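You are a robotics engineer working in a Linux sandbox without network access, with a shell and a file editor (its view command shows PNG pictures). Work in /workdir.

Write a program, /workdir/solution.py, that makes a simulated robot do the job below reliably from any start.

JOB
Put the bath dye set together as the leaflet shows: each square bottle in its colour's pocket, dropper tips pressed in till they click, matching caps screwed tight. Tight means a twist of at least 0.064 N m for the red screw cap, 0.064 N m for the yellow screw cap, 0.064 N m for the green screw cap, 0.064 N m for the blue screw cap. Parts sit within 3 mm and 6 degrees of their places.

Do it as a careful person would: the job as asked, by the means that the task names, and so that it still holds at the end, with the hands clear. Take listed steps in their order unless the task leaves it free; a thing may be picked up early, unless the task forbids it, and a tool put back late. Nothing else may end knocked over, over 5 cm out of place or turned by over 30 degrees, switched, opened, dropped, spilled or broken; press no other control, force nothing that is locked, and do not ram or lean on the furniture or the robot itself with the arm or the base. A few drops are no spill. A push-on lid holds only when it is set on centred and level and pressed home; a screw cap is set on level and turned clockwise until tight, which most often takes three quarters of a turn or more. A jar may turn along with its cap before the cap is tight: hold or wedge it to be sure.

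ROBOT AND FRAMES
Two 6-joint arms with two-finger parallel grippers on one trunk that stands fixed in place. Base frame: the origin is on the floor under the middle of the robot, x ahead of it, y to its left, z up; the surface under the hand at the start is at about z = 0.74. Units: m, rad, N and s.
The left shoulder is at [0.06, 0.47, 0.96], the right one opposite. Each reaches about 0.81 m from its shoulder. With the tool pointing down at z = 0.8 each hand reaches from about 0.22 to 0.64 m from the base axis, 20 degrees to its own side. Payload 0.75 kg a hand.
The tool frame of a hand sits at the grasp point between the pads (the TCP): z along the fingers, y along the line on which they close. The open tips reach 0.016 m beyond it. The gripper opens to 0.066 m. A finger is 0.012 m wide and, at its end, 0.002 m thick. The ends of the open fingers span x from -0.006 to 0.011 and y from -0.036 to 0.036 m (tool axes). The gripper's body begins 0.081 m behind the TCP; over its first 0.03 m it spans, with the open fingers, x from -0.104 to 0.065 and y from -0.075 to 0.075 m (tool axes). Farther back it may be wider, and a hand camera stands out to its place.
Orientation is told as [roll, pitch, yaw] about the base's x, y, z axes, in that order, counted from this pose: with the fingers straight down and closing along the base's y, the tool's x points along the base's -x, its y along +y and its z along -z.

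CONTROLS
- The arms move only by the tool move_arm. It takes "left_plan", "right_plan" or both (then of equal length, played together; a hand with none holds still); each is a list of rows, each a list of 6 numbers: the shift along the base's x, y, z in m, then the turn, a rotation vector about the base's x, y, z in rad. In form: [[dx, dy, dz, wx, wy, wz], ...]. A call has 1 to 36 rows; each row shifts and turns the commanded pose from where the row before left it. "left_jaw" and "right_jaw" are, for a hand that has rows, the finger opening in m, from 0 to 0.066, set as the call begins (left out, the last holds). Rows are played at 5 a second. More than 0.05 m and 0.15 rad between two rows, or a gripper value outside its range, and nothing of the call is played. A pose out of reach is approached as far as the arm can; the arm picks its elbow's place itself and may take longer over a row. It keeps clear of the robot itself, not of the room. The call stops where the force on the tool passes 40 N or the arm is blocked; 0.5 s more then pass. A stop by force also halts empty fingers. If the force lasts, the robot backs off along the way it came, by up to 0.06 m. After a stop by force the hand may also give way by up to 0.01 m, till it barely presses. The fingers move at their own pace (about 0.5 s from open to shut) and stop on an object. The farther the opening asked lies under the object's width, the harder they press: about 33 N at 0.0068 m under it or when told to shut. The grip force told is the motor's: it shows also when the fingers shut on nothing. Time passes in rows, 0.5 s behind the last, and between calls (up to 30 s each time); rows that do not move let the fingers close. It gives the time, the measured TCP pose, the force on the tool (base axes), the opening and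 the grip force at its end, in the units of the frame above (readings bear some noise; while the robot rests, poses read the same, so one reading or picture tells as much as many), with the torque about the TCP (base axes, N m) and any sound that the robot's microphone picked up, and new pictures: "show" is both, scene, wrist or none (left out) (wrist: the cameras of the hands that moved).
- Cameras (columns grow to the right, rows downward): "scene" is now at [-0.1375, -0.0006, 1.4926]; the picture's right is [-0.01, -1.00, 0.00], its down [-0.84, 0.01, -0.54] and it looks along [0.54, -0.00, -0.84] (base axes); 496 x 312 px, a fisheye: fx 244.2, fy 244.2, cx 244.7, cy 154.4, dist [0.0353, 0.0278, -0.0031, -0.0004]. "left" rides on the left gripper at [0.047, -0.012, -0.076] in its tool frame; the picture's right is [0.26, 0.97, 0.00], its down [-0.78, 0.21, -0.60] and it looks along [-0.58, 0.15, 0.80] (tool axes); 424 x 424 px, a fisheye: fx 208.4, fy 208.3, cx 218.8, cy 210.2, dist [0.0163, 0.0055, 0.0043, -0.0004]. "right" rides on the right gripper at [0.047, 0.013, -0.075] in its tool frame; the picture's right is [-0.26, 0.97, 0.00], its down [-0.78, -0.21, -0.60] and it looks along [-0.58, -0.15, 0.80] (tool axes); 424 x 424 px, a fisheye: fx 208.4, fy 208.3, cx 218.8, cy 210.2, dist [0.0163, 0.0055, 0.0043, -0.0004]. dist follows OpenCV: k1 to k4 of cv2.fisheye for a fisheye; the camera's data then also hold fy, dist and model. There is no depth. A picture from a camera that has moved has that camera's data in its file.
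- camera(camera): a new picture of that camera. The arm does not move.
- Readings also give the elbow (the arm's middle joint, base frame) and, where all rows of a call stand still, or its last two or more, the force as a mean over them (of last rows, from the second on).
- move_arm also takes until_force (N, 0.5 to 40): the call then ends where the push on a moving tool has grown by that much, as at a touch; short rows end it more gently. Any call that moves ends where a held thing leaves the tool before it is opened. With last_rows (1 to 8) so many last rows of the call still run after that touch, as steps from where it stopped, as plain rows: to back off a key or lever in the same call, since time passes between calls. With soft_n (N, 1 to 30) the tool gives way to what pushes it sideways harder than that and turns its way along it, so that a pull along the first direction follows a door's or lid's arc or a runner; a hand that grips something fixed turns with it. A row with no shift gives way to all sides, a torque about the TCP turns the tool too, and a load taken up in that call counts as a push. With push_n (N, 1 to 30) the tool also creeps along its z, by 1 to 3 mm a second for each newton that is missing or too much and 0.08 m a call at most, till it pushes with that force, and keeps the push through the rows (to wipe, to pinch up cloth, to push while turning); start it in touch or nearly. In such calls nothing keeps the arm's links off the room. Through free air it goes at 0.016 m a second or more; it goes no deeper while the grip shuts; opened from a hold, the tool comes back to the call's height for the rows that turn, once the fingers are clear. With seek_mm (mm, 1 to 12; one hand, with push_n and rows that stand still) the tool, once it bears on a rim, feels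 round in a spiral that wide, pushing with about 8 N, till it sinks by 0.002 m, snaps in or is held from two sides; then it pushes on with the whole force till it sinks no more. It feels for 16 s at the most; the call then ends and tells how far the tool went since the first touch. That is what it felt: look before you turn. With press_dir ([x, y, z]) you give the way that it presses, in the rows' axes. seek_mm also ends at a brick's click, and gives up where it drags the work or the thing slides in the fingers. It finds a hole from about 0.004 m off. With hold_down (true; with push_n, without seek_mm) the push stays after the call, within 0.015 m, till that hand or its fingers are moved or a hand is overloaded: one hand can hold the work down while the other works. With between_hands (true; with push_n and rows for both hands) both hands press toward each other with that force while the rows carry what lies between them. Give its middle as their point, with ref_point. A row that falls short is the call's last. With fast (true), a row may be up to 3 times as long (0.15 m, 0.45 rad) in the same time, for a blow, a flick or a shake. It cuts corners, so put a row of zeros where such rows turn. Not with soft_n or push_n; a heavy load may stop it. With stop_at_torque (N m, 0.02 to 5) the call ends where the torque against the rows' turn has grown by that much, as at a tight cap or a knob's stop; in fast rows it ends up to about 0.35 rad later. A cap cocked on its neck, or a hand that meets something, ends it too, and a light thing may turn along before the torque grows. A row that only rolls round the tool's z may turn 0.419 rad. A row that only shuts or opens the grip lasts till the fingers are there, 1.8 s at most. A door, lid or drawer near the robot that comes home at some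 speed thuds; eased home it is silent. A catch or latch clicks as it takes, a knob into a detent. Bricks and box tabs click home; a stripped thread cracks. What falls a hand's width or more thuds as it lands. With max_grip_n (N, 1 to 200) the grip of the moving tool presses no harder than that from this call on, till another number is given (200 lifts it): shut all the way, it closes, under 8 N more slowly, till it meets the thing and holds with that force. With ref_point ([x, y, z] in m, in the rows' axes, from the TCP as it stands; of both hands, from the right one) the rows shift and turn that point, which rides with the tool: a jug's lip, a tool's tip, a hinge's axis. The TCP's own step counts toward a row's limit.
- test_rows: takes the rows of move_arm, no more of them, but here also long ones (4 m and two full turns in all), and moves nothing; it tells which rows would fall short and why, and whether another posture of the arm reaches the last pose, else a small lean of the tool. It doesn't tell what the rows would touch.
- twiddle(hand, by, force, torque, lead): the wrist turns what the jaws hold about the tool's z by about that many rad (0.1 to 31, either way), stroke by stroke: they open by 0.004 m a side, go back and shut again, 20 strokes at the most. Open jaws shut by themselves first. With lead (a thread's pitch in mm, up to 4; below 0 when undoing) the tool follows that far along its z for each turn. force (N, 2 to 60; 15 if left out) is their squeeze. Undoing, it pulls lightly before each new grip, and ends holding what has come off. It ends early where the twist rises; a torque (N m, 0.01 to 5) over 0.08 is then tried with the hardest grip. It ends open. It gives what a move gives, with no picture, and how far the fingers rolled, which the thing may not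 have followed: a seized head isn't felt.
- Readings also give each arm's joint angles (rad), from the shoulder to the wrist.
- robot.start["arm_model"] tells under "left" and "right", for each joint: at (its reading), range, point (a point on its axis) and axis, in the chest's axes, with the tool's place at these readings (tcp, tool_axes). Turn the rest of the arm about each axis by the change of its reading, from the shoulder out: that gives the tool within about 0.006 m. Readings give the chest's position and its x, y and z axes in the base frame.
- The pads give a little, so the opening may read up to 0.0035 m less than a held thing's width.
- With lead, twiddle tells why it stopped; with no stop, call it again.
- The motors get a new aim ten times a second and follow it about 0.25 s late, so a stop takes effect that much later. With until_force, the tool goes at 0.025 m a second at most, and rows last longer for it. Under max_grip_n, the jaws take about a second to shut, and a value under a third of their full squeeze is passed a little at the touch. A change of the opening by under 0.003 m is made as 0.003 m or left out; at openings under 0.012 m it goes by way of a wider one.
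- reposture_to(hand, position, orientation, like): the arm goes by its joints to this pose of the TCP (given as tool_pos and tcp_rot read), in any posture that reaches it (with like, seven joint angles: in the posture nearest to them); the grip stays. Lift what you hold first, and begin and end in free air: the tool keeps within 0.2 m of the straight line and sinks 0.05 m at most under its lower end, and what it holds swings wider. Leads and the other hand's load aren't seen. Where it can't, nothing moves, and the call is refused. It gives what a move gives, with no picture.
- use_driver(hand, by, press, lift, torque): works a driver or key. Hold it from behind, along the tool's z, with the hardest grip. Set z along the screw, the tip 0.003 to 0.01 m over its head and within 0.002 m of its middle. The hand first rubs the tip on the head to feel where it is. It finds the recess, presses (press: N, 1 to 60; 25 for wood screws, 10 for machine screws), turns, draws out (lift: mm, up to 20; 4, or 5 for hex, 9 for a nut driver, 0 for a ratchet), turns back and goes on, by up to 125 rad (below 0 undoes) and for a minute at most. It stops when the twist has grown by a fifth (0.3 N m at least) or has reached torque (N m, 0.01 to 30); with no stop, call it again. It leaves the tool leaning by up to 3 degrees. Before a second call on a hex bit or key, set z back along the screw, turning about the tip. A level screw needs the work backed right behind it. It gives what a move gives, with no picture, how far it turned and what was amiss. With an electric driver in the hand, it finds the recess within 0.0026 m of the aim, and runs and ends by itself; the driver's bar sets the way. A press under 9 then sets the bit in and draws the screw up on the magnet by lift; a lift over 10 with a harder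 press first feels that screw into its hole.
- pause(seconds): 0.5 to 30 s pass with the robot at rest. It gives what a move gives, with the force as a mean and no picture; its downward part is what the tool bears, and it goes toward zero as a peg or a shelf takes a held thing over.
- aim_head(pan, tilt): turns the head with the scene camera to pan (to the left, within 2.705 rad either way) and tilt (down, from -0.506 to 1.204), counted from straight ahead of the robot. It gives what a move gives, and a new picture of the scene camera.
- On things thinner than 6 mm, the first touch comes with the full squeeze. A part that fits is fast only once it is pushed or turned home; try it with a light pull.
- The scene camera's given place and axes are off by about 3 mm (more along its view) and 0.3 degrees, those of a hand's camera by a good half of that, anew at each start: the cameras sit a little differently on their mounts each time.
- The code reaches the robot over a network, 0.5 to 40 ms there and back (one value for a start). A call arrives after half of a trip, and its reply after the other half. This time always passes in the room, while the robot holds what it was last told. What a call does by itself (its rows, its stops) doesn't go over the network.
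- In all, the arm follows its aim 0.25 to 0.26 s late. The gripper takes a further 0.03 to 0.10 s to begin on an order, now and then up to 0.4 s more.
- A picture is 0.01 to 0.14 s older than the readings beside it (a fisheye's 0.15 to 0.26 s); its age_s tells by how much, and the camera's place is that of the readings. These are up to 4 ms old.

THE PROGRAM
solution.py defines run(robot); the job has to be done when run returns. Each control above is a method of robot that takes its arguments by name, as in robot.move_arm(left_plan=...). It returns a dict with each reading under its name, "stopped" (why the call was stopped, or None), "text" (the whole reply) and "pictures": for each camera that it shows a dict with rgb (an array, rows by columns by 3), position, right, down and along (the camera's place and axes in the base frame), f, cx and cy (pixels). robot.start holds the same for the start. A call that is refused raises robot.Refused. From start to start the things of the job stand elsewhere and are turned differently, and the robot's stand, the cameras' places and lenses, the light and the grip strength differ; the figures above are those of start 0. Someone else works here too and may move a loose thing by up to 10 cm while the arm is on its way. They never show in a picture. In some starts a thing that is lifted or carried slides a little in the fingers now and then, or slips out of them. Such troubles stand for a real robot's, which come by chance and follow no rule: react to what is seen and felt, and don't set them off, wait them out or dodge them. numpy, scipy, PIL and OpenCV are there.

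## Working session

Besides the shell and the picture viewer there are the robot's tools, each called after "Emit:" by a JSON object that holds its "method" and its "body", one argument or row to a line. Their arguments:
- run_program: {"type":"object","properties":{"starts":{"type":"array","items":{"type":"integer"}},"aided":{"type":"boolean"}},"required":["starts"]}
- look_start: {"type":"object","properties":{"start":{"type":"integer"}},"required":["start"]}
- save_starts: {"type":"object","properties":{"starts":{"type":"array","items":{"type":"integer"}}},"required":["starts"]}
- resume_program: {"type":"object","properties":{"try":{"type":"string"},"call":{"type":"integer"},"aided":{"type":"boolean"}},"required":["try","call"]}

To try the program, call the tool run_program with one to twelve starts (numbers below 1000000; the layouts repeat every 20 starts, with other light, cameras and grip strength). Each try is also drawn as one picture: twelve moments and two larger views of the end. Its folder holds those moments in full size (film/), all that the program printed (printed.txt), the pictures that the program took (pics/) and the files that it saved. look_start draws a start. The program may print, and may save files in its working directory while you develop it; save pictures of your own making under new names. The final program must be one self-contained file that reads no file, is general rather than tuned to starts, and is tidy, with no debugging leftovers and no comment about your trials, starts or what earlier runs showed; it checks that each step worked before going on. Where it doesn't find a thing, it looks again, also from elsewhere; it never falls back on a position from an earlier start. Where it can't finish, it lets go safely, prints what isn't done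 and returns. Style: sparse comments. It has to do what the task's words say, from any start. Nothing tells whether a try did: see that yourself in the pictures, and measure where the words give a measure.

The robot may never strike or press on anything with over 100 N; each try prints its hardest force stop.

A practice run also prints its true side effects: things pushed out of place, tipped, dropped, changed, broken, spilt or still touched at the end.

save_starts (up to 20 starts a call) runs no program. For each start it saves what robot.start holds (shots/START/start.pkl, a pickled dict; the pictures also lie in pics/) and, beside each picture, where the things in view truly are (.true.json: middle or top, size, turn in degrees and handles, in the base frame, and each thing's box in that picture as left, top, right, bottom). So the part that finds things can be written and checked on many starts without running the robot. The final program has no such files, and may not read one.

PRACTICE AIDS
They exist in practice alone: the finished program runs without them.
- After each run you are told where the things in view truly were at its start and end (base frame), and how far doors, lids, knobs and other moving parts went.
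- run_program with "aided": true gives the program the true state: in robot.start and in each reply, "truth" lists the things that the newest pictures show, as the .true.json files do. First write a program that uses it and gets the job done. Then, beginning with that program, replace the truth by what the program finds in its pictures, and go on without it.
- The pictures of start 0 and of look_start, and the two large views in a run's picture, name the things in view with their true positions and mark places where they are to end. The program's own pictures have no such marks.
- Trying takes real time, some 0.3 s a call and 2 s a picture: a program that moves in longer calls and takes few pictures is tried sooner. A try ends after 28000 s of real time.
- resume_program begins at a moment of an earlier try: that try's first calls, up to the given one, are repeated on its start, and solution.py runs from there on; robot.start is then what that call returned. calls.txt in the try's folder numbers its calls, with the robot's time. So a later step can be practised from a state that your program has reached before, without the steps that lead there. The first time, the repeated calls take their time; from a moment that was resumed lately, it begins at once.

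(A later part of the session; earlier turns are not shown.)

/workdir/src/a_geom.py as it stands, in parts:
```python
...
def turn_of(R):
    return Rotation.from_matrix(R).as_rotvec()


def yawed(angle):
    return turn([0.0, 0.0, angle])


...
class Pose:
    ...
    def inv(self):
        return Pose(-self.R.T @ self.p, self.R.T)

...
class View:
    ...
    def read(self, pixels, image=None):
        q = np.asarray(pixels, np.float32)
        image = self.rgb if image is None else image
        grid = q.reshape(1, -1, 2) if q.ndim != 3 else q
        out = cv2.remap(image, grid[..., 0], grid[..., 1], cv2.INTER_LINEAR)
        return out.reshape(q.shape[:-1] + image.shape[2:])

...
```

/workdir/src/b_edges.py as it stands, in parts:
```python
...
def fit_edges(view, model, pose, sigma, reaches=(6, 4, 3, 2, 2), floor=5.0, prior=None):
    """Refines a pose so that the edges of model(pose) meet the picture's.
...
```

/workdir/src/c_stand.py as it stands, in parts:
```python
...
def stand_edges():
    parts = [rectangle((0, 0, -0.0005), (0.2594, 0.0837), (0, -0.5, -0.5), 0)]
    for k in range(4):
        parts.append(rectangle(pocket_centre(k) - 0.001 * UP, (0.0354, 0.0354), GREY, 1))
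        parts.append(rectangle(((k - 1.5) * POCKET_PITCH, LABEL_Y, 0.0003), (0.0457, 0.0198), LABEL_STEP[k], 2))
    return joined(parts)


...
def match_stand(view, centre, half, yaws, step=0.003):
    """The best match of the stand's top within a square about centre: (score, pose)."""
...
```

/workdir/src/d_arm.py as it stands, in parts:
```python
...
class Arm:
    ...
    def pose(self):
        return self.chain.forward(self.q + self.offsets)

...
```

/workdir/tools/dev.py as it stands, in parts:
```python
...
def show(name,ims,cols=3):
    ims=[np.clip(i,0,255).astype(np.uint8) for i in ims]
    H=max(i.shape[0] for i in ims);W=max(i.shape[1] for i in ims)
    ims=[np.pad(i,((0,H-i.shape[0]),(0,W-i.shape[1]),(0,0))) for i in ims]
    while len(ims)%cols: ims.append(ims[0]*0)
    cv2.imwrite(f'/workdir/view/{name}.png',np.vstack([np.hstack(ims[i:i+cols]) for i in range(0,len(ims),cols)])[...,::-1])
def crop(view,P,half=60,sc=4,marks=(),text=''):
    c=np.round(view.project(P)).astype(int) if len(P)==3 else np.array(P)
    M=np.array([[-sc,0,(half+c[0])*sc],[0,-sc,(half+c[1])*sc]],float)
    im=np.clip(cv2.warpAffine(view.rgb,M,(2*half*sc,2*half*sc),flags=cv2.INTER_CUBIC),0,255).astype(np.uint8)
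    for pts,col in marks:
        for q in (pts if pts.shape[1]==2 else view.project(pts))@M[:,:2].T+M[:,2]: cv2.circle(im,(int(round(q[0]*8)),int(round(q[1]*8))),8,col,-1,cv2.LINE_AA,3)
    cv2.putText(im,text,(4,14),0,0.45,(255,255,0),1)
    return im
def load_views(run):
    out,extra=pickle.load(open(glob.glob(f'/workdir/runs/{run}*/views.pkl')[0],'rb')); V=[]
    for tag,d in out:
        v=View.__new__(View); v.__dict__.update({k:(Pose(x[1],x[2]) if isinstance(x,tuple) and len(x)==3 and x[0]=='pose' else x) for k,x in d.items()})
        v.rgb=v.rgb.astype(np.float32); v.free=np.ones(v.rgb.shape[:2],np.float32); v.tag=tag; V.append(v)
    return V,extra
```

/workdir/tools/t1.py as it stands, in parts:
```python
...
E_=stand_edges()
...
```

Emit:
{"method": "run_program", "body": {
  "starts": [2],
  "aided": true
}}

```text
start 2: the program ran to its end; ended at 206 s after 222 calls; force stops 4, the hardest at 68 N; side effects: none; picture: runs/006_start2/film.png
truly, at the start (base frame, m): dye stand middle [0.337, -0.031, 0.757], turned -89.0 degrees; red stock bottle middle [0.252, 0.257, 0.782], turned -87.0 degrees; yellow stock bottle middle [0.253, 0.389, 0.782], turned -95.0 degrees; green stock bottle middle [0.252, 0.191, 0.782], turned -86.0 degrees; blue stock bottle middle [0.253, 0.323, 0.782], turned -92.0 degrees; dropper tip middle [0.358, -0.242, 0.764], turned -85.0 degrees; red screw cap middle [0.3, -0.301, 0.764], turned -85.0 degrees; dropper tip middle [0.363, -0.298, 0.764], turned -85.0 degrees; yellow screw cap middle [0.311, -0.421, 0.764], turned -85.0 degrees; dropper tip middle [0.368, -0.354, 0.764], turned -85.0 degrees; green screw cap middle [0.295, -0.242, 0.764], turned -85.0 degrees; dropper tip middle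 [0.373, -0.409, 0.764], turned -85.0 degrees; blue screw cap middle [0.306, -0.361, 0.764], turned -85.0 degrees; spare cup middle [0.515, -0.06, 0.763], turned -90.0 degrees; spare cup middle [0.53, 0.04, 0.763], turned -90.0 degrees; cap tray middle [0.331, -0.329, 0.748], turned -85.0 degrees
truly, at the end (base frame, m): dye stand middle [0.389, -0.046, 0.757], turned -92.0 degrees; red stock bottle middle [0.252, 0.257, 0.782], turned -87.0 degrees; yellow stock bottle middle [0.253, 0.389, 0.782], turned -95.0 degrees; green stock bottle middle [0.252, 0.191, 0.782], turned -86.0 degrees; blue stock bottle middle [0.253, 0.323, 0.782], turned -92.0 degrees; red screw cap middle [0.3, -0.301, 0.764], turned -85.0 degrees; dropper tip middle [0.363, -0.298, 0.764], turned -85.0 degrees; yellow screw cap middle [0.311, -0.421, 0.764], turned -85.0 degrees; dropper tip middle [0.368, -0.354, 0.764], turned -85.0 degrees; green screw cap middle [0.295, -0.242, 0.764], turned -85.0 degrees; dropper tip middle [0.373, -0.409, 0.764], turned -85.0 degrees; blue screw cap middle [0.306, -0.361, 0.764], turned -85.0 degrees; bottle tray middle [0.253, 0.29, 0.745], turned -90.0 degrees; cap tray middle [0.331, -0.329, 0.748], turned -85.0 degrees; dye set leaflet middle [0.465, 0.33, 0.873], turned -90.0 degrees; measuring jug middle [0.515, -0.225, 0.812], turned -90.0 degrees
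ne
   dq [0. 0. 0. 0. 0. 0.] tau [ 0.41 -0.46  0.15  0.18  0.14  0.01]
188.1 right press 25 p [235.85 -29.13 753.42] F [-2.2  1.   1.3] M [0.19, -0.03, -0.04] gap 0.0 g 0.0 stops so far: 3, the hardest at 68 N stopped in row 3 (right hand): the force on the tool passed its limit at 68 N (the readings are from after the stop); the commanded pose is now the measured one
   dq [0. 0. 0. 0. 0. 0.] tau [ 1.06 -0.76 -0.44  0.45 -0.14  0.03]
189.7 right press 15 p [236.18 -29.34 753.4 ] F [-1.5 -0.7  1.1] M [0.2, -0.06, -0.04] gap 0.0 g 0.3 stops so far: 4, the hardest at 68 N stopped in row 4 (right hand): the force on the tool passed its limit at 41 N (the readings are from after the stop); the commanded pose is now the measured one
   dq [0. 0. 0. 0. 0. 0.] tau [ 0.44 -0.44  0.07  0.21  0.07  0.03]
190.8 right press 5 p [236.52 -29.61 753.41] F [ 1.4  1.5 20.5] M [-0.2, 0.16, 0.07] gap 0.5 g 0.1 stops so far: 4, the hardest at 68 N
   dq [ 3.68 43.2   3.91  6.98  1.29 -1.19] tau [-0.22 -9.5  -5.03  0.06 -0.02 -0.06]
192.0 right press 0 p [236.21 -29.54 753.39] F [-0.1 -1.9  7.6] M [-0.14, 0.09, 0.02] gap 0.3 g 0.2 stops so far: 4, the hardest at 68 N
   dq [ 3.4  20.29 -6.9   6.98  1.8  -0.71] tau [-0.31 -2.94 -0.81 -0.07  0.55 -0.01]
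195.2 right  p [236.27 -29.53 773.57] err [0.06 0.01 0.18] [-0.05  0.02 -0.01] F [-0.1 -0.3 -3.1] M [-0.04, -0.04, 0.0] gap 0.0 g 0.1 stops so far: 4, the hardest at 68 N
until
196.9 right  p [237.1  -26.98 774.03] F [ 1.7  3.3 -0.2] M [-0.15, 0.05, 0.05] gap 0.0 g 0.1 stops so far: 4, the hardest at 68 N stopped in row 2 (right hand): the force on the tool changed by as much as was asked; the commanded pose now lies on the row's line, as far along as the tool got
197.7 right  p [236.99 -26.98 773.92] F [ 1.2  4.  -1. ] M [0.05, -0.06, 0.0] gap 0.0 g 0.1 stops so far: 4, the hardest at 68 N
198.4 right  p [236.24 -29.   773.84] F [-0.2 -0.4 -2.1] M [0.14, -0.1, 0.0] gap 0.0 g 0.1 stops so far: 4, the hardest at 68 N
199.2 right  p [234.96 -31.66 774.24] F [-0.1  0.6 -3.7] M [0.16, -0.06, -0.01] gap 0.0 g 0.1 stops so far: 4, the hardest at 68 N
199.9 right  p [235.01 -31.67 777.52] F [ 0.2  0.1 -3.4] M [0.14, -0.07, -0.03] gap 0.0 g 0.1 stops so far: 4, the hardest at 68 N
200.7 right  p [234.89 -31.71 781.61] F [ 0.6 -0.4 -3.6] M [0.1, -0.06, -0.09] gap 0.0 g 0.1 stops so far: 4, the hardest at 68 N
201.4 right  p [234.81 -32.26 785.38] F [-0.9 -1.4 -3.6] M [0.16, -0.06, -0.02] gap 0.0 g 0.0 stops so far: 4, the hardest at 68 N
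```

```bash
cd /workdir; sed 's/stops so far: [0-9]*, the hardest at [0-9]* N//; s/ M \[[^]]*\]//' runs/006_start2/printed.txt | cut -c1-230 | head -128
```

```text
match 0.686317503452301
fit 500 534 [ 7.65  9.1  -0.39] [1.44 0.9  1.74] offs [ 0.68 -0.06  0.09  0.11 -1.55 -1.02] [0.32 0.16 0.1 ] stand [337.75 -35.68 774.18] -89.21372565560134 res [0.47]
fit 480 534 [-1.15  4.13 -3.15] [-0.    0.07  0.9 ] offs [ 0.81  1.24 -2.43 -0.45 -0.5  -1.06] [ 2.75 -0.61 -0.24] stand [339.09 -39.94 773.89] -89.01902788071864 res [2.9  2.52]
fit 400 534 [-1.12 -1.07  1.22] [ 0.42 -0.22 -0.71] offs [ 0.7   1.42 -2.45 -0.29 -0.79 -0.95] [ 3.97  0.14 -0.6 ] stand [338.55 -40.42 773.27] -88.9964451495869 res [1.71 3.24 1.97]
fit 396 534 [-0.1  -1.96  0.87] [-0.13  0.05 -0.22] offs [ 0.81  1.83 -2.52 -0.18 -1.19 -0.59] [ 3.71  0.51 -1.58] stand [338.21 -42.34 771.11] -88.77000718439349 res [0.87 3.36 1.73 3.51]
[ 0.32  2.26 -6.52] [-0.02 -0.9  -0.51] [-0.17  0.42  1.73] [-1.77  1.17 -1.21] [ 0.04  1.78 -2.04] play [ 3.59 22.42  9.03  2.8   3.88  3.1 ]
[ 2.7  -1.07  3.15] [0.64 0.37 1.98] [-1.43  0.85 -2.35] [-0.62 -1.09 -0.3 ] [-0.09  0.1   0.11] play [ 3.6  22.87  8.48  2.71  3.78  2.97]
[ 0.9   1.91 -0.33] [-1.62 -0.82 -0.41] [-0.94 -0.9  -0.04] [0.37 0.54 0.25] [0.47 0.64 0.36] play [ 3.46 23.05  9.22  3.25  4.48  3.29]
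[ 0.06  1.63 -3.65] [ 1.88 -1.66  1.64] [-1.19 -0.27  0.64] [-0.99  1.23 -2.06] [ 0.98 -0.85  0.39] play [ 3.54 23.02  8.99  3.18  4.38  3.36]
[-0.39 -0.01  0.9 ] [-1.49  0.87 -1.54] [ 0.32  0.87 -1.33] [ 1.38 -1.22  0.82] [ 0.31 -0.35  1.57] play [ 3.57 22.99  8.75  3.2   4.19  3.54]
[ 1.34 -1.65  2.15] [ 0.97 -0.77  2.36] [-1.56 -0.07 -1.64] [1.16 1.36 1.01] [ 2.25 -1.46  0.85] play [ 3.34 22.8   8.68  3.19  3.95  3.54]
[-1.6   1.32 -2.88] [ 1.53 -0.09  0.65] [ 0.57 -1.14  2.03] [-1.64  1.98 -1.18] [-0.63  2.98 -2.93] play [ 3.25 22.89  9.    2.99  3.98  3.47]
[-2.79 -0.45 -1.81] [-0.05 -1.53  1.09] [ 0.52 -0.27  1.56] [-0.28  0.95  0.27] [ 0.11  0.26 -0.23] play [ 3.16 22.94  9.02  3.04  3.83  3.41]
53.5 left down p [336.7   60.46 844.49] err [-1.51  0.46 -2.51] [0.11 0.25 0.12] F [-0.3  0.7  1.9] gap 66.0 g 0.0
54.3 left down p [338.67  59.85 842.78] err [ 0.46 -0.15 -1.22] [ 0.07 -0.16 -0.28] F [-1.9  3.8  1.3] gap 66.0 g 0.0
55.0 left down p [337.32  61.44 839.35] err [-0.89  1.44 -1.65] [0.12 0.02 0.01] F [ 0.7 -1.2  1.9] gap 66.0 g 0.0
55.8 left down p [338.55  58.6  838.3 ] err [ 0.34 -1.4   0.3 ] [-0.11  0.14  0.12] F [-4.5  5.4  0.3] gap 66.0 g 0.0
56.7 left down p [337.9   61.26 834.45] err [-0.31  1.26 -0.55] [0.23 0.03 0.  ] F [ 1.2 -1.8  2.1] gap 66.0 g 0.1
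57.5 left down p [339.37  59.4  832.84] err [ 1.16 -0.6   0.84] [-0.11  0.02  0.01] F [-3.5  3.7  0.4] gap 66.0 g 0.0
58.5 left down p [338.3   61.18 829.89] err [0.1  1.18 0.89] [0.12 0.08 0.  ] F [-0.1 -1.   2.5] gap 66.0 g 0.0
59.2 left down p [338.2   61.39 826.75] err [-0.    1.39  0.75] [0.12 0.08 0.  ] F [ 0.2 -0.4  1.7] gap 66.0 g 0.0
61.5 left  p [318.12  10.27 809.73] F [-3.3  7.   1. ] gap 66.0 g 0.1
63.0 left  p [318.28   9.6  810.2 ] F [-3.4  7.   0.1] gap 50.0 g 0.1
64.4 left  p [319.05   8.49 809.94] F [-1.4  3.1 -0.3] gap 34.0 g 0.1
65.8 left  p [318.95   8.39 809.84] F [-0.9  2.7 -0.4] gap 20.0 g 0.1
67.2 left  p [318.83   8.4  809.72] F [-2.1  1.9  0.2] gap 12.0 g 0.1
68.6 left  p [318.73   8.3  809.62] F [-0.5  3.2  0.9] gap 0.0 g 16.2
73.6 left  p [235.14  69.58 769.7 ] err [ 0.14 -0.42 -0.3 ] [ 0.08 -0.05  0.08] F [-2.1  5.2  1.3] gap 0.0 g 16.9
74.4 left touch p [234.75  69.8  767.86] err [-0.25 -0.2  -0.14] [ 0.03  0.06 -0.04] F [ 0.4 -2.4  1.2] gap 0.0 g 16.7
75.1 left touch p [234.34  70.01 765.72] err [-0.66  0.01 -0.28] [ 0.03  0.06 -0.04] F [ 0.2 -2.1  0.8] gap 0.0 g 16.4
75.9 left touch p [235.09  70.92 763.49] err [ 0.09  0.92 -0.51] [-0.08  0.05 -0.04] F [ 0.4 -1.7  2.4] gap 0.0 g 16.2
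76.7 left touch p [234.31  69.85 761.73] err [-0.69 -0.15 -0.27] [0.03 0.06 0.08] F [-2.5  5.7  1.8] gap 0.0 g 16.8
77.4 left touch p [235.61  69.36 760.52] err [ 0.61 -0.64  0.52] [-0.08 -0.07 -0.44] F [-1.9  2.8  1.4] gap 0.0 g 17.1
78.2 left touch p [235.04  71.08 757.23] err [ 0.04  1.08 -0.77] [ 0.14  0.06 -0.04] F [ 0.3 -1.7  1.7] gap 0.0 g 16.8
79.0 left touch p [235.51  69.99 755.82] err [ 0.51 -0.01 -0.18] [-0.09 -0.06  0.08] F [-1.5  5.4  2. ] gap 0.0 g 16.6
79.7 left touch p [235.99  68.79 755.25] err [ 0.99 -1.21  1.25] [-0.43 -0.18 -0.15] F [-0.9  1.7  3.7] gap 0.0 g 16.1
80.5 left touch p [235.98  68.59 755.15] err [ 0.98 -1.41  3.15] [-0.43 -0.18 -0.21] F [1.3 2.5 3.3] gap 0.0 g 16.3
81.2 left touch p [235.98  68.49 755.05] err [ 0.98 -1.51  5.05] [-0.43 -0.18 -0.21] F [0.  2.3 3.6] gap 0.0 g 16.8
82.0 left press 5 p [235.98  68.49 755.05] F [-0.6  2.9  3.9] gap 0.0 g 16.5 left hand out of reach, approached as far as the arm can: row 1 (row 1: the arm would meet the robot's body; short by 0.014 m and 0.035 rad)
   dq [0. 0. 0. 0. 0. 0.] tau [-0.29 -0.9   0.56  0.05  0.76  0.01]
82.8 left press 10 p [235.98  68.39 755.05] F [0.  3.  3.6] gap 0.0 g 16.6 left hand out of reach, approached as far as the arm can: row 1 (row 1: the arm would meet the robot's body; short by 0.039 m and 0.07 rad)
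   dq [0. 0. 0. 0. 0. 0.] tau [-0.48 -0.84  0.53 -0.07  0.7  -0.04]
83.5 left press 15 p [236.18  68.   754.86] F [0.9 2.2 3. ] gap 0.0 g 16.8 left hand out of reach, approached as far as the arm can: row 1 (row 1: the arm would meet the robot's body; short by 0.027 m and 0.052 rad)
   dq [0. 0. 0. 0. 0. 0.] tau [-0.7  -0.79  0.21 -0.16  0.49 -0.03]
84.3 left press 20 p [236.08  68.   754.76] F [0.1 2.  5.2] gap 0.0 g 16.4 left hand out of reach, approached as far as the arm can: row 1 (row 1: the arm would meet the robot's body; short by 0.033 m and 0.07 rad)
   dq [0. 0. 0. 0. 0. 0.] tau [-0.38 -1.7  -0.18  0.01  0.52 -0.01]
85.0 left press 25 p [236.08  68.   754.66] F [0.2 1.2 4.1] gap 0.0 g 17.1 left hand out of reach, approached as far as the arm can: row 1 (row 1: the arm would meet the robot's body; short by 0.039 m and 0.087 rad)
   dq [0. 0. 0. 0. 0. 0.] tau [-0.25 -1.36 -0.25  0.05  0.39 -0.05]
85.8 left press 15 p [236.07  67.9  754.66] F [1.1 1.1 3.4] gap 0.0 g 16.5 left hand out of reach, approached as far as the arm can: row 1 (row 1: the arm would meet the robot's body; short by 0.026 m and 0.052 rad)
   dq [0. 0. 0. 0. 0. 0.] tau [-0.6  -1.17 -0.31 -0.05  0.28 -0.03]
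86.6 left press 5 p [236.18  67.9  754.55] F [0.9 1.  4.4] gap 0.0 g 16.3 left hand out of reach, approached as far as the arm can: row 1 (row 1: the arm would meet the robot's body; short by 0.027 m and 0.052 rad)
   dq [0. 0. 0. 0. 0. 0.] tau [-0.46 -1.59 -0.51 -0.02  0.29 -0.07]
87.3 left press 0 p [236.18  67.9  754.55] F [0.9 1.3 4.1] gap 0.0 g 16.9 left hand out of reach, approached as far as the arm can: row 1 (row 1: the arm would meet the robot's body; short by 0.015 m and 0.017 rad)
   dq [0. 0. 0. 0. 0. 0.] tau [-0.53 -1.41 -0.34 -0.02  0.35 -0.05]
93.2 left  p [235.36  67.34 775.19] err [-0.82 -0.56  0.64] [-0.06  0.11 -0.05] F [ 1.5 -2.7 -2.4] gap 0.0 g 16.9
until
96.2 left  p [236.2   67.31 754.48] F [ 1.2 -1.8  3.4] gap 0.0 g 17.0 left hand out of reach, approached as far as the arm can: row 8 (row 8: the arm would meet the robot's body; short by 0.004 m and 0.0 rad)
97.0 left  p [236.3   67.62 754.26] F [ 0.4 -0.3  1.7] gap 0.0 g 16.5
97.8 left  p [235.86  69.64 753.99] F [ 0.8 -1.4 -0.5] gap 0.0 g 17.0
98.5 left  p [235.41  71.85 753.93] F [ 1.9 -2.6 -1.2] gap 0.0 g 16.6
99.3 left  p [234.74  73.96 754.16] F [ 1.7 -1.4 -2.6] gap 0.0 g 16.2
100.0 left  p [234.38  75.27 756.04] F [ 0.7 -1.3 -3.2] gap 0.0 g 16.3
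100.8 left  p [234.6   74.82 760.86] F [ 2.1 -2.2 -3.5] gap 0.0 g 16.8
match 0.53492271900177
fit 440 534 [ 47.3  -22.02  -4.01] [-0.17  4.72 -0.95] offs [ 4.68 -0.35  0.44 -2.97 -1.83  4.2 ] [1.88 0.03 0.09] stand [362.77 -33.05 774.36] -89.2277089412645 res [2.55]
fit 443 534 [ 0.26 -6.58 -5.46] [-0.02  1.61 -1.74] offs [ 4.5   1.37 -3.12 -3.64 -0.49  3.15] [ 8.98 -0.14  0.11] stand [366.32 -26.39 774.76] -89.1699530385689 res [5.03 4.23]
fit 436 534 [ 3.46 -3.87  1.71] [0.1  0.02 0.78] offs [ 4.41  1.75 -4.1  -3.85  0.44  2.7 ] [4.52 2.24 1.36] stand [373.27 -24.95 775.84] -88.51077405019026 res [4.78 5.75 2.22]
fit 272 534 [ 0.21  3.32 -0.15] [0.16 0.05 0.58] offs [ 4.63  1.98 -3.5  -3.75 -0.5   3.38] [ 4.25  1.52 -0.16] stand [371.74 -23.75 772.36] -88.87751120097991 res [4.18 6.55 2.57 5.3 ]
[ 0.52 -1.83 -2.76] [0.16 0.77 1.77] [ 1.07 -0.55 -1.16] [-1.22  0.47 -2.28] [-0.4 -0.3  1.6] play [ 3.33 21.49 10.81  3.89  5.32  3.58]
[-0.82 -1.02 -2.54] [0.17 1.2  2.57] [ 0.9  -0.11  1.21] [ 0.06 -0.8  -2.76] [-0.69  0.68  0.11] play [ 3.1  21.21 11.    3.41  5.35  3.47]
[-0.19 -0.71 -0.78] [-1.23  0.72 -0.01] [ 0.16 -0.32 -0.5 ] [0.39 0.51 1.37] [-0.19  0.42  2.02] play [ 2.95 21.28 10.77  3.25  5.94  3.53]
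[0.74 1.14 0.91] [ 0.44 -1.53  0.87] [ 1.24 -0.06 -0.63] [-2.04  1.2  -0.48] [0.45 0.03 1.54] play [ 2.84 20.68  9.48  3.19  4.86  3.39]
[-0.25 -0.59 -3.2 ] [-0.64  1.47  0.06] [ 0.23 -0.3  -0.34] [ 0.79 -0.78  0.59] [-0.01  0.16  0.35] play [ 2.67 20.74  9.42  2.54  4.75  3.53]
[ 0.83 -1.44 -1.45] [-0.64  0.24 -0.81] [1.44 0.62 3.01] [ 0.63 -1.3  -0.48] [-0.22  0.08 -0.07] play [ 2.5  20.62  8.31  2.65  3.63  3.48]
[ 1.04 -1.14  0.48] [ 0.59 -0.64  0.08] [-0.71  0.35 -0.21] [-0.02 -0.42 -0.29] [ 0.17 -0.41  0.54] play [ 2.49 20.53  8.06  2.4   3.36  3.68]
[-0.71  0.77  0.66] [-0.1  -0.32  1.17] [0.18 1.   1.06] [ 0.59 -0.21 -0.48] [ 0.08 -0.14  0.22] play [ 2.46 20.57  8.15  2.54  3.41  3.63]
155.9 right down p [371.99 -59.19 847.37] err [0.25 0.81 0.37] [ 0.23 -0.06 -0.19] F [-4.6 -3.4  0.9] gap 66.0 g 0.1
156.7 right down p [371.94 -60.68 844.1 ] err [ 0.2  -0.68  0.1 ] [-0.04 -0.29  0.08] F [0.5 0.6 2.4] gap 66.0 g 0.1
157.5 right down p [372.72 -59.73 840.72] err [ 0.98  0.27 -0.28] [-0.04 -0.28  0.09] F [-4.5 -5.6  0.8] gap 66.0 g 0.1
158.2 right down p [371.86 -60.32 837.89] err [ 0.12 -0.32 -0.11] [0.11 0.08 0.12] F [0.4 0.9 2.1] gap 66.0 g 0.0
159.0 right down p [371.39 -60.79 834.55] err [-0.35 -0.79 -0.45] [-0.24  0.06 -0.37] F [0.8 0.3 1.5] gap 66.0 g 0.1
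159.7 right down p [370.42 -59.34 831.64] err [-1.32  0.66 -0.36] [0.01 0.26 0.05] F [0.7 1.7 2.9] gap 66.0 g 0.1
160.5 right down p [372.86 -59.94 829.71] err [1.12 0.06 0.71] [ 0.24  0.22 -0.17] F [1.  0.9 1.5] gap 66.0 g 0.1
161.3 right down p [371.66 -60.01 826.49] err [-0.08 -0.01  0.49] [-0.07  0.09 -0.14] F [2.  1.3 2.4] gap 66.0 g 0.0
163.4 right  p [351.6  -73.61 813.99] F [ 5.1  6.  -1.5] gap 66.0 g 0.1
164.8 right  p [351.42 -73.72 814.2 ] F [ 4.4  3.8 -1.6] gap 50.0 g 0.1
166.2 right  p [351.42 -73.72 814.4 ] F [ 2.3  1.9 -0.9] gap 34.0 g 0.0
167.6 right  p [351.31 -73.59 814.64] F [ 3.   3.8 -1.2] gap 20.0 g 0.2
168.8 right  p [351.32 -73.69 814.84] F [ 3.1  2.3 -1.5] gap 12.0 g 0.1
170.2 right  p [351.32 -73.69 815.05] F [ 2.2  3.5 -2.1] gap 0.0 g 16.5
174.8 right  p [235.11 -30.32 769.38] err [ 0.11 -0.32 -0.62] [-0.03 -0.18 -0.  ] F [-3.  -4.3  1.8] gap 0.0 g 16.8
175.6 right touch p [236.51 -29.12 769.15] err [1.51 0.88 1.15] [0.34 0.01 0.11] F [-0.9 -2.4  1.9] gap 0.0 g 16.3
176.3 right touch p [234.71 -30.18 766.24] err [-0.29 -0.18  0.24] [ 0.1  -0.27  0.14] F [1.4 0.9 1.8] gap 0.0 g 16.9
177.1 right touch p [234.87 -30.66 765.04] err [-0.13 -0.66  1.04] [0.02 0.02 0.14] F [-3.6 -5.8  1.9] gap 0.0 g 15.9
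177.9 right touch p [235.33 -29.62 762.5 ] err [0.33 0.38 0.5 ] [ 0.11 -0.08 -0.25] F [-1.1 -3.7  1.7] gap 0.0 g 16.5
178.8 right touch p [235.65 -29.04 761.05] err [0.65 0.96 1.05] [ 0.28  0.05 -0.36] F [-1.5 -3.   2.4] gap 0.0 g 16.9
179.6 right touch p [235.06 -28.95 758.97] err [0.06 1.05 0.97] [ 0.4  -0.22  0.06] F [0.6 1.3 1.6] gap 0.0 g 16.7
180.3 right touch p [234.64 -29.9  757.29] err [-0.36  0.1   1.29] [ 0.11 -0.11  0.07] F [-3.1 -5.2  0.8] gap 0.0 g 16.0
181.1 right touch p [236.05 -27.3  755.51] err [1.05 2.7  1.51] [ 0.58 -0.31  0.07] F [-0.2  0.8  0.9] gap 0.0 g 16.6
181.8 right touch p [235.72 -29.18 753.28] err [0.72 0.82 1.28] [ 0.27 -0.03  0.09] F [1.4 3.5 7.6] gap 0.0 g 16.5
182.6 right touch p [235.7  -29.19 753.34] err [0.7  0.81 3.34] [ 0.3  -0.31  0.1 ] F [ 1.3  2.  13.5] gap 0.0 g 16.8
183.8 right press 5 p [235.9  -29.35 753.26] F [ 2.2  3.  22. ] gap 0.0 g 16.4
   dq [ -2.18  39.86  10.22  20.98  -7.55 -13.27] tau [ -0.27 -10.54  -6.05   0.15  -0.36  -0.05]
184.9 right press 10 p [235.79 -29.51 753.08] F [ 3.4  5.2 36.6] gap 0.0 g 16.0
   dq [ -2.8   63.71  18.25  21.41  -4.76 -16.85] tau [ -0.3  -17.76 -10.29   0.3   -0.81  -0.1 ]
185.8 right press 15 p [235.61 -28.91 753.5 ] F [ 0.5  3.6 -0.3] gap 0.0 g 0.0  stopped in row 2 (right hand): the force on the tool passed its limit at 48 N (the readings are from after the stop); the commanded pose is now the me
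   dq [0. 0. 0. 0. 0. 0.] tau [ 0.51 -0.45 -1.19  0.21 -0.56 -0.02]
187.0 right press 20 p [235.72 -28.95 753.47] F [-1.5 -1.   1.3] gap 0.0 g 0.1  stopped in row 3 (right hand): the force on the tool passed its limit at 48 N (the readings are from after the stop); the commanded pose is now the me
   dq [0. 0. 0. 0. 0. 0.] tau [ 0.41 -0.46  0.15  0.18  0.14  0.01]
188.1 right press 25 p [235.85 -29.13 753.42] F [-2.2  1.   1.3] gap 0.0 g 0.0  stopped in row 3 (right hand): the force on the tool passed its limit at 68 N (the readings are from after the stop); the commanded pose is now the me
   dq [0. 0. 0. 0. 0. 0.] tau [ 1.06 -0.76 -0.44  0.45 -0.14  0.03]
189.7 right press 15 p [236.18 -29.34 753.4 ] F [-1.5 -0.7  1.1] gap 0.0 g 0.3  stopped in row 4 (right hand): the force on the tool passed its limit at 41 N (the readings are from after the stop); the commanded pose is now the me
   dq [0. 0. 0. 0. 0. 0.] tau [ 0.44 -0.44  0.07  0.21  0.07  0.03]
190.8 right press 5 p [236.52 -29.61 753.41] F [ 1.4  1.5 20.5] gap 0.5 g 0.1 
   dq [ 3.68 43.2   3.91  6.98  1.29 -1.19] tau [-0.22 -9.5  -5.03  0.06 -0.02 -0.06]
192.0 right press 0 p [236.21 -29.54 753.39] F [-0.1 -1.9  7.6] gap 0.3 g 0.2 
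   dq [ 3.4  20.29 -6.9   6.98  1.8  -0.71] tau [-0.31 -2.94 -0.81 -0.07  0.55 -0.01]
195.2 right  p [236.27 -29.53 773.57] err [0.06 0.01 0.18] [-0.05  0.02 -0.01] F [-0.1 -0.3 -3.1] gap 0.0 g 0.1 
until
196.9 right  p [237.1  -26.98 774.03] F [ 1.7  3.3 -0.2] gap 0.0 g 0.1  stopped in row 2 (right hand): the force on the tool changed by as much as was asked; the commanded pose now lies on the row's line, as far along as the tool 
197.7 right  p [236.99 -26.98 773.92] F [ 1.2  4.  -1. ] gap 0.0 g 0.1 
198.4 right  p [236.24 -29.   773.84] F [-0.2 -0.4 -2.1] gap 0.0 g 0.1 
199.2 right  p [234.96 -31.66 774.24] F [-0.1  0.6 -3.7] gap 0.0 g 0.1 
199.9 right  p [235.01 -31.67 777.52] F [ 0.2  0.1 -3.4] gap 0.0 g 0.1 
200.7 right  p [234.89 -31.71 781.61] F [ 0.6 -0.4 -3.6] gap 0.0 g 0.1 
201.4 right  p [234.81 -32.26 785.38] F [-0.9 -1.4 -3.6] gap 0.0 g 0.0 
```

```bash
cd /workdir && cat > tools/t2.py <<'E'
exec(open('/workdir/tools/dev.py').read())
V,_=load_views('006'); E_=stand_edges(); ims=[]
for v in V:
    if v.tag=='cal':
        sc,P=match_stand(v,(.35,-.035),0.06,np.radians(-89+np.arange(-9,10,3)))
        f=fit_edges(v,lambda p:E_,P,[.02,.02,.02,.1,.1,.1],(10,8,6,4,3,2,2))
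        print(sc,f.hits,f.pose.p*1e3,np.degrees(turn_of(f.pose.R@yawed(np.pi/2))),np.sqrt(np.diag(np.linalg.inv(f.info)))*[1e3,1e3,1e3,57,57,57])
        ims.append(crop(v,(212,130),212,1,[(f.pose(E_.point[::2]),(255,0,255))])[100:330])
show('a',ims,4)
show('b',[crop(v,(212,212),212,1,text=f'{v.gap}') for v in V if v.tag=='finger'][:6],3)
E
python3 tools/t2.py
```

```text
0.7095704674720764 499 [340.4  -23.86 773.61] [1.44 0.89 2.5 ] [0.16 0.11 0.36 0.46 0.19 0.07]
0.6230048537254333 481 [336.59 -31.54 771.05] [-0.    0.07  1.69] [0.14 0.13 0.28 0.31 0.14 0.07]
0.48305365443229675 399 [337.97 -41.   775.11] [ 0.41 -0.22  0.27] [0.12 0.11 0.32 0.42 0.19 0.08]
0.4728016257286072 397 [338.45 -42.38 774.14] [-0.12  0.05  0.78] [0.13 0.13 0.26 0.26 0.14 0.07]
0.5354270935058594 439 [380.05 -54.99 770.  ] [-0.14  4.73 -0.2 ] [0.16 0.19 0.4  0.39 0.23 0.11]
0.48773619532585144 444 [363.02 -39.63 768.92] [ 0.    1.61 -0.96] [0.14 0.16 0.3  0.32 0.16 0.09]
0.6581931710243225 432 [369.83 -30.27 776.37] [ 0.09 -0.04  1.6 ] [0.13 0.15 0.3  0.34 0.16 0.09]
0.3323322832584381 79 [357.55 -23.35 774.68] [ 0.63 -6.99  8.11] [0.33 0.31 0.53 0.97 0.37 0.22]
```

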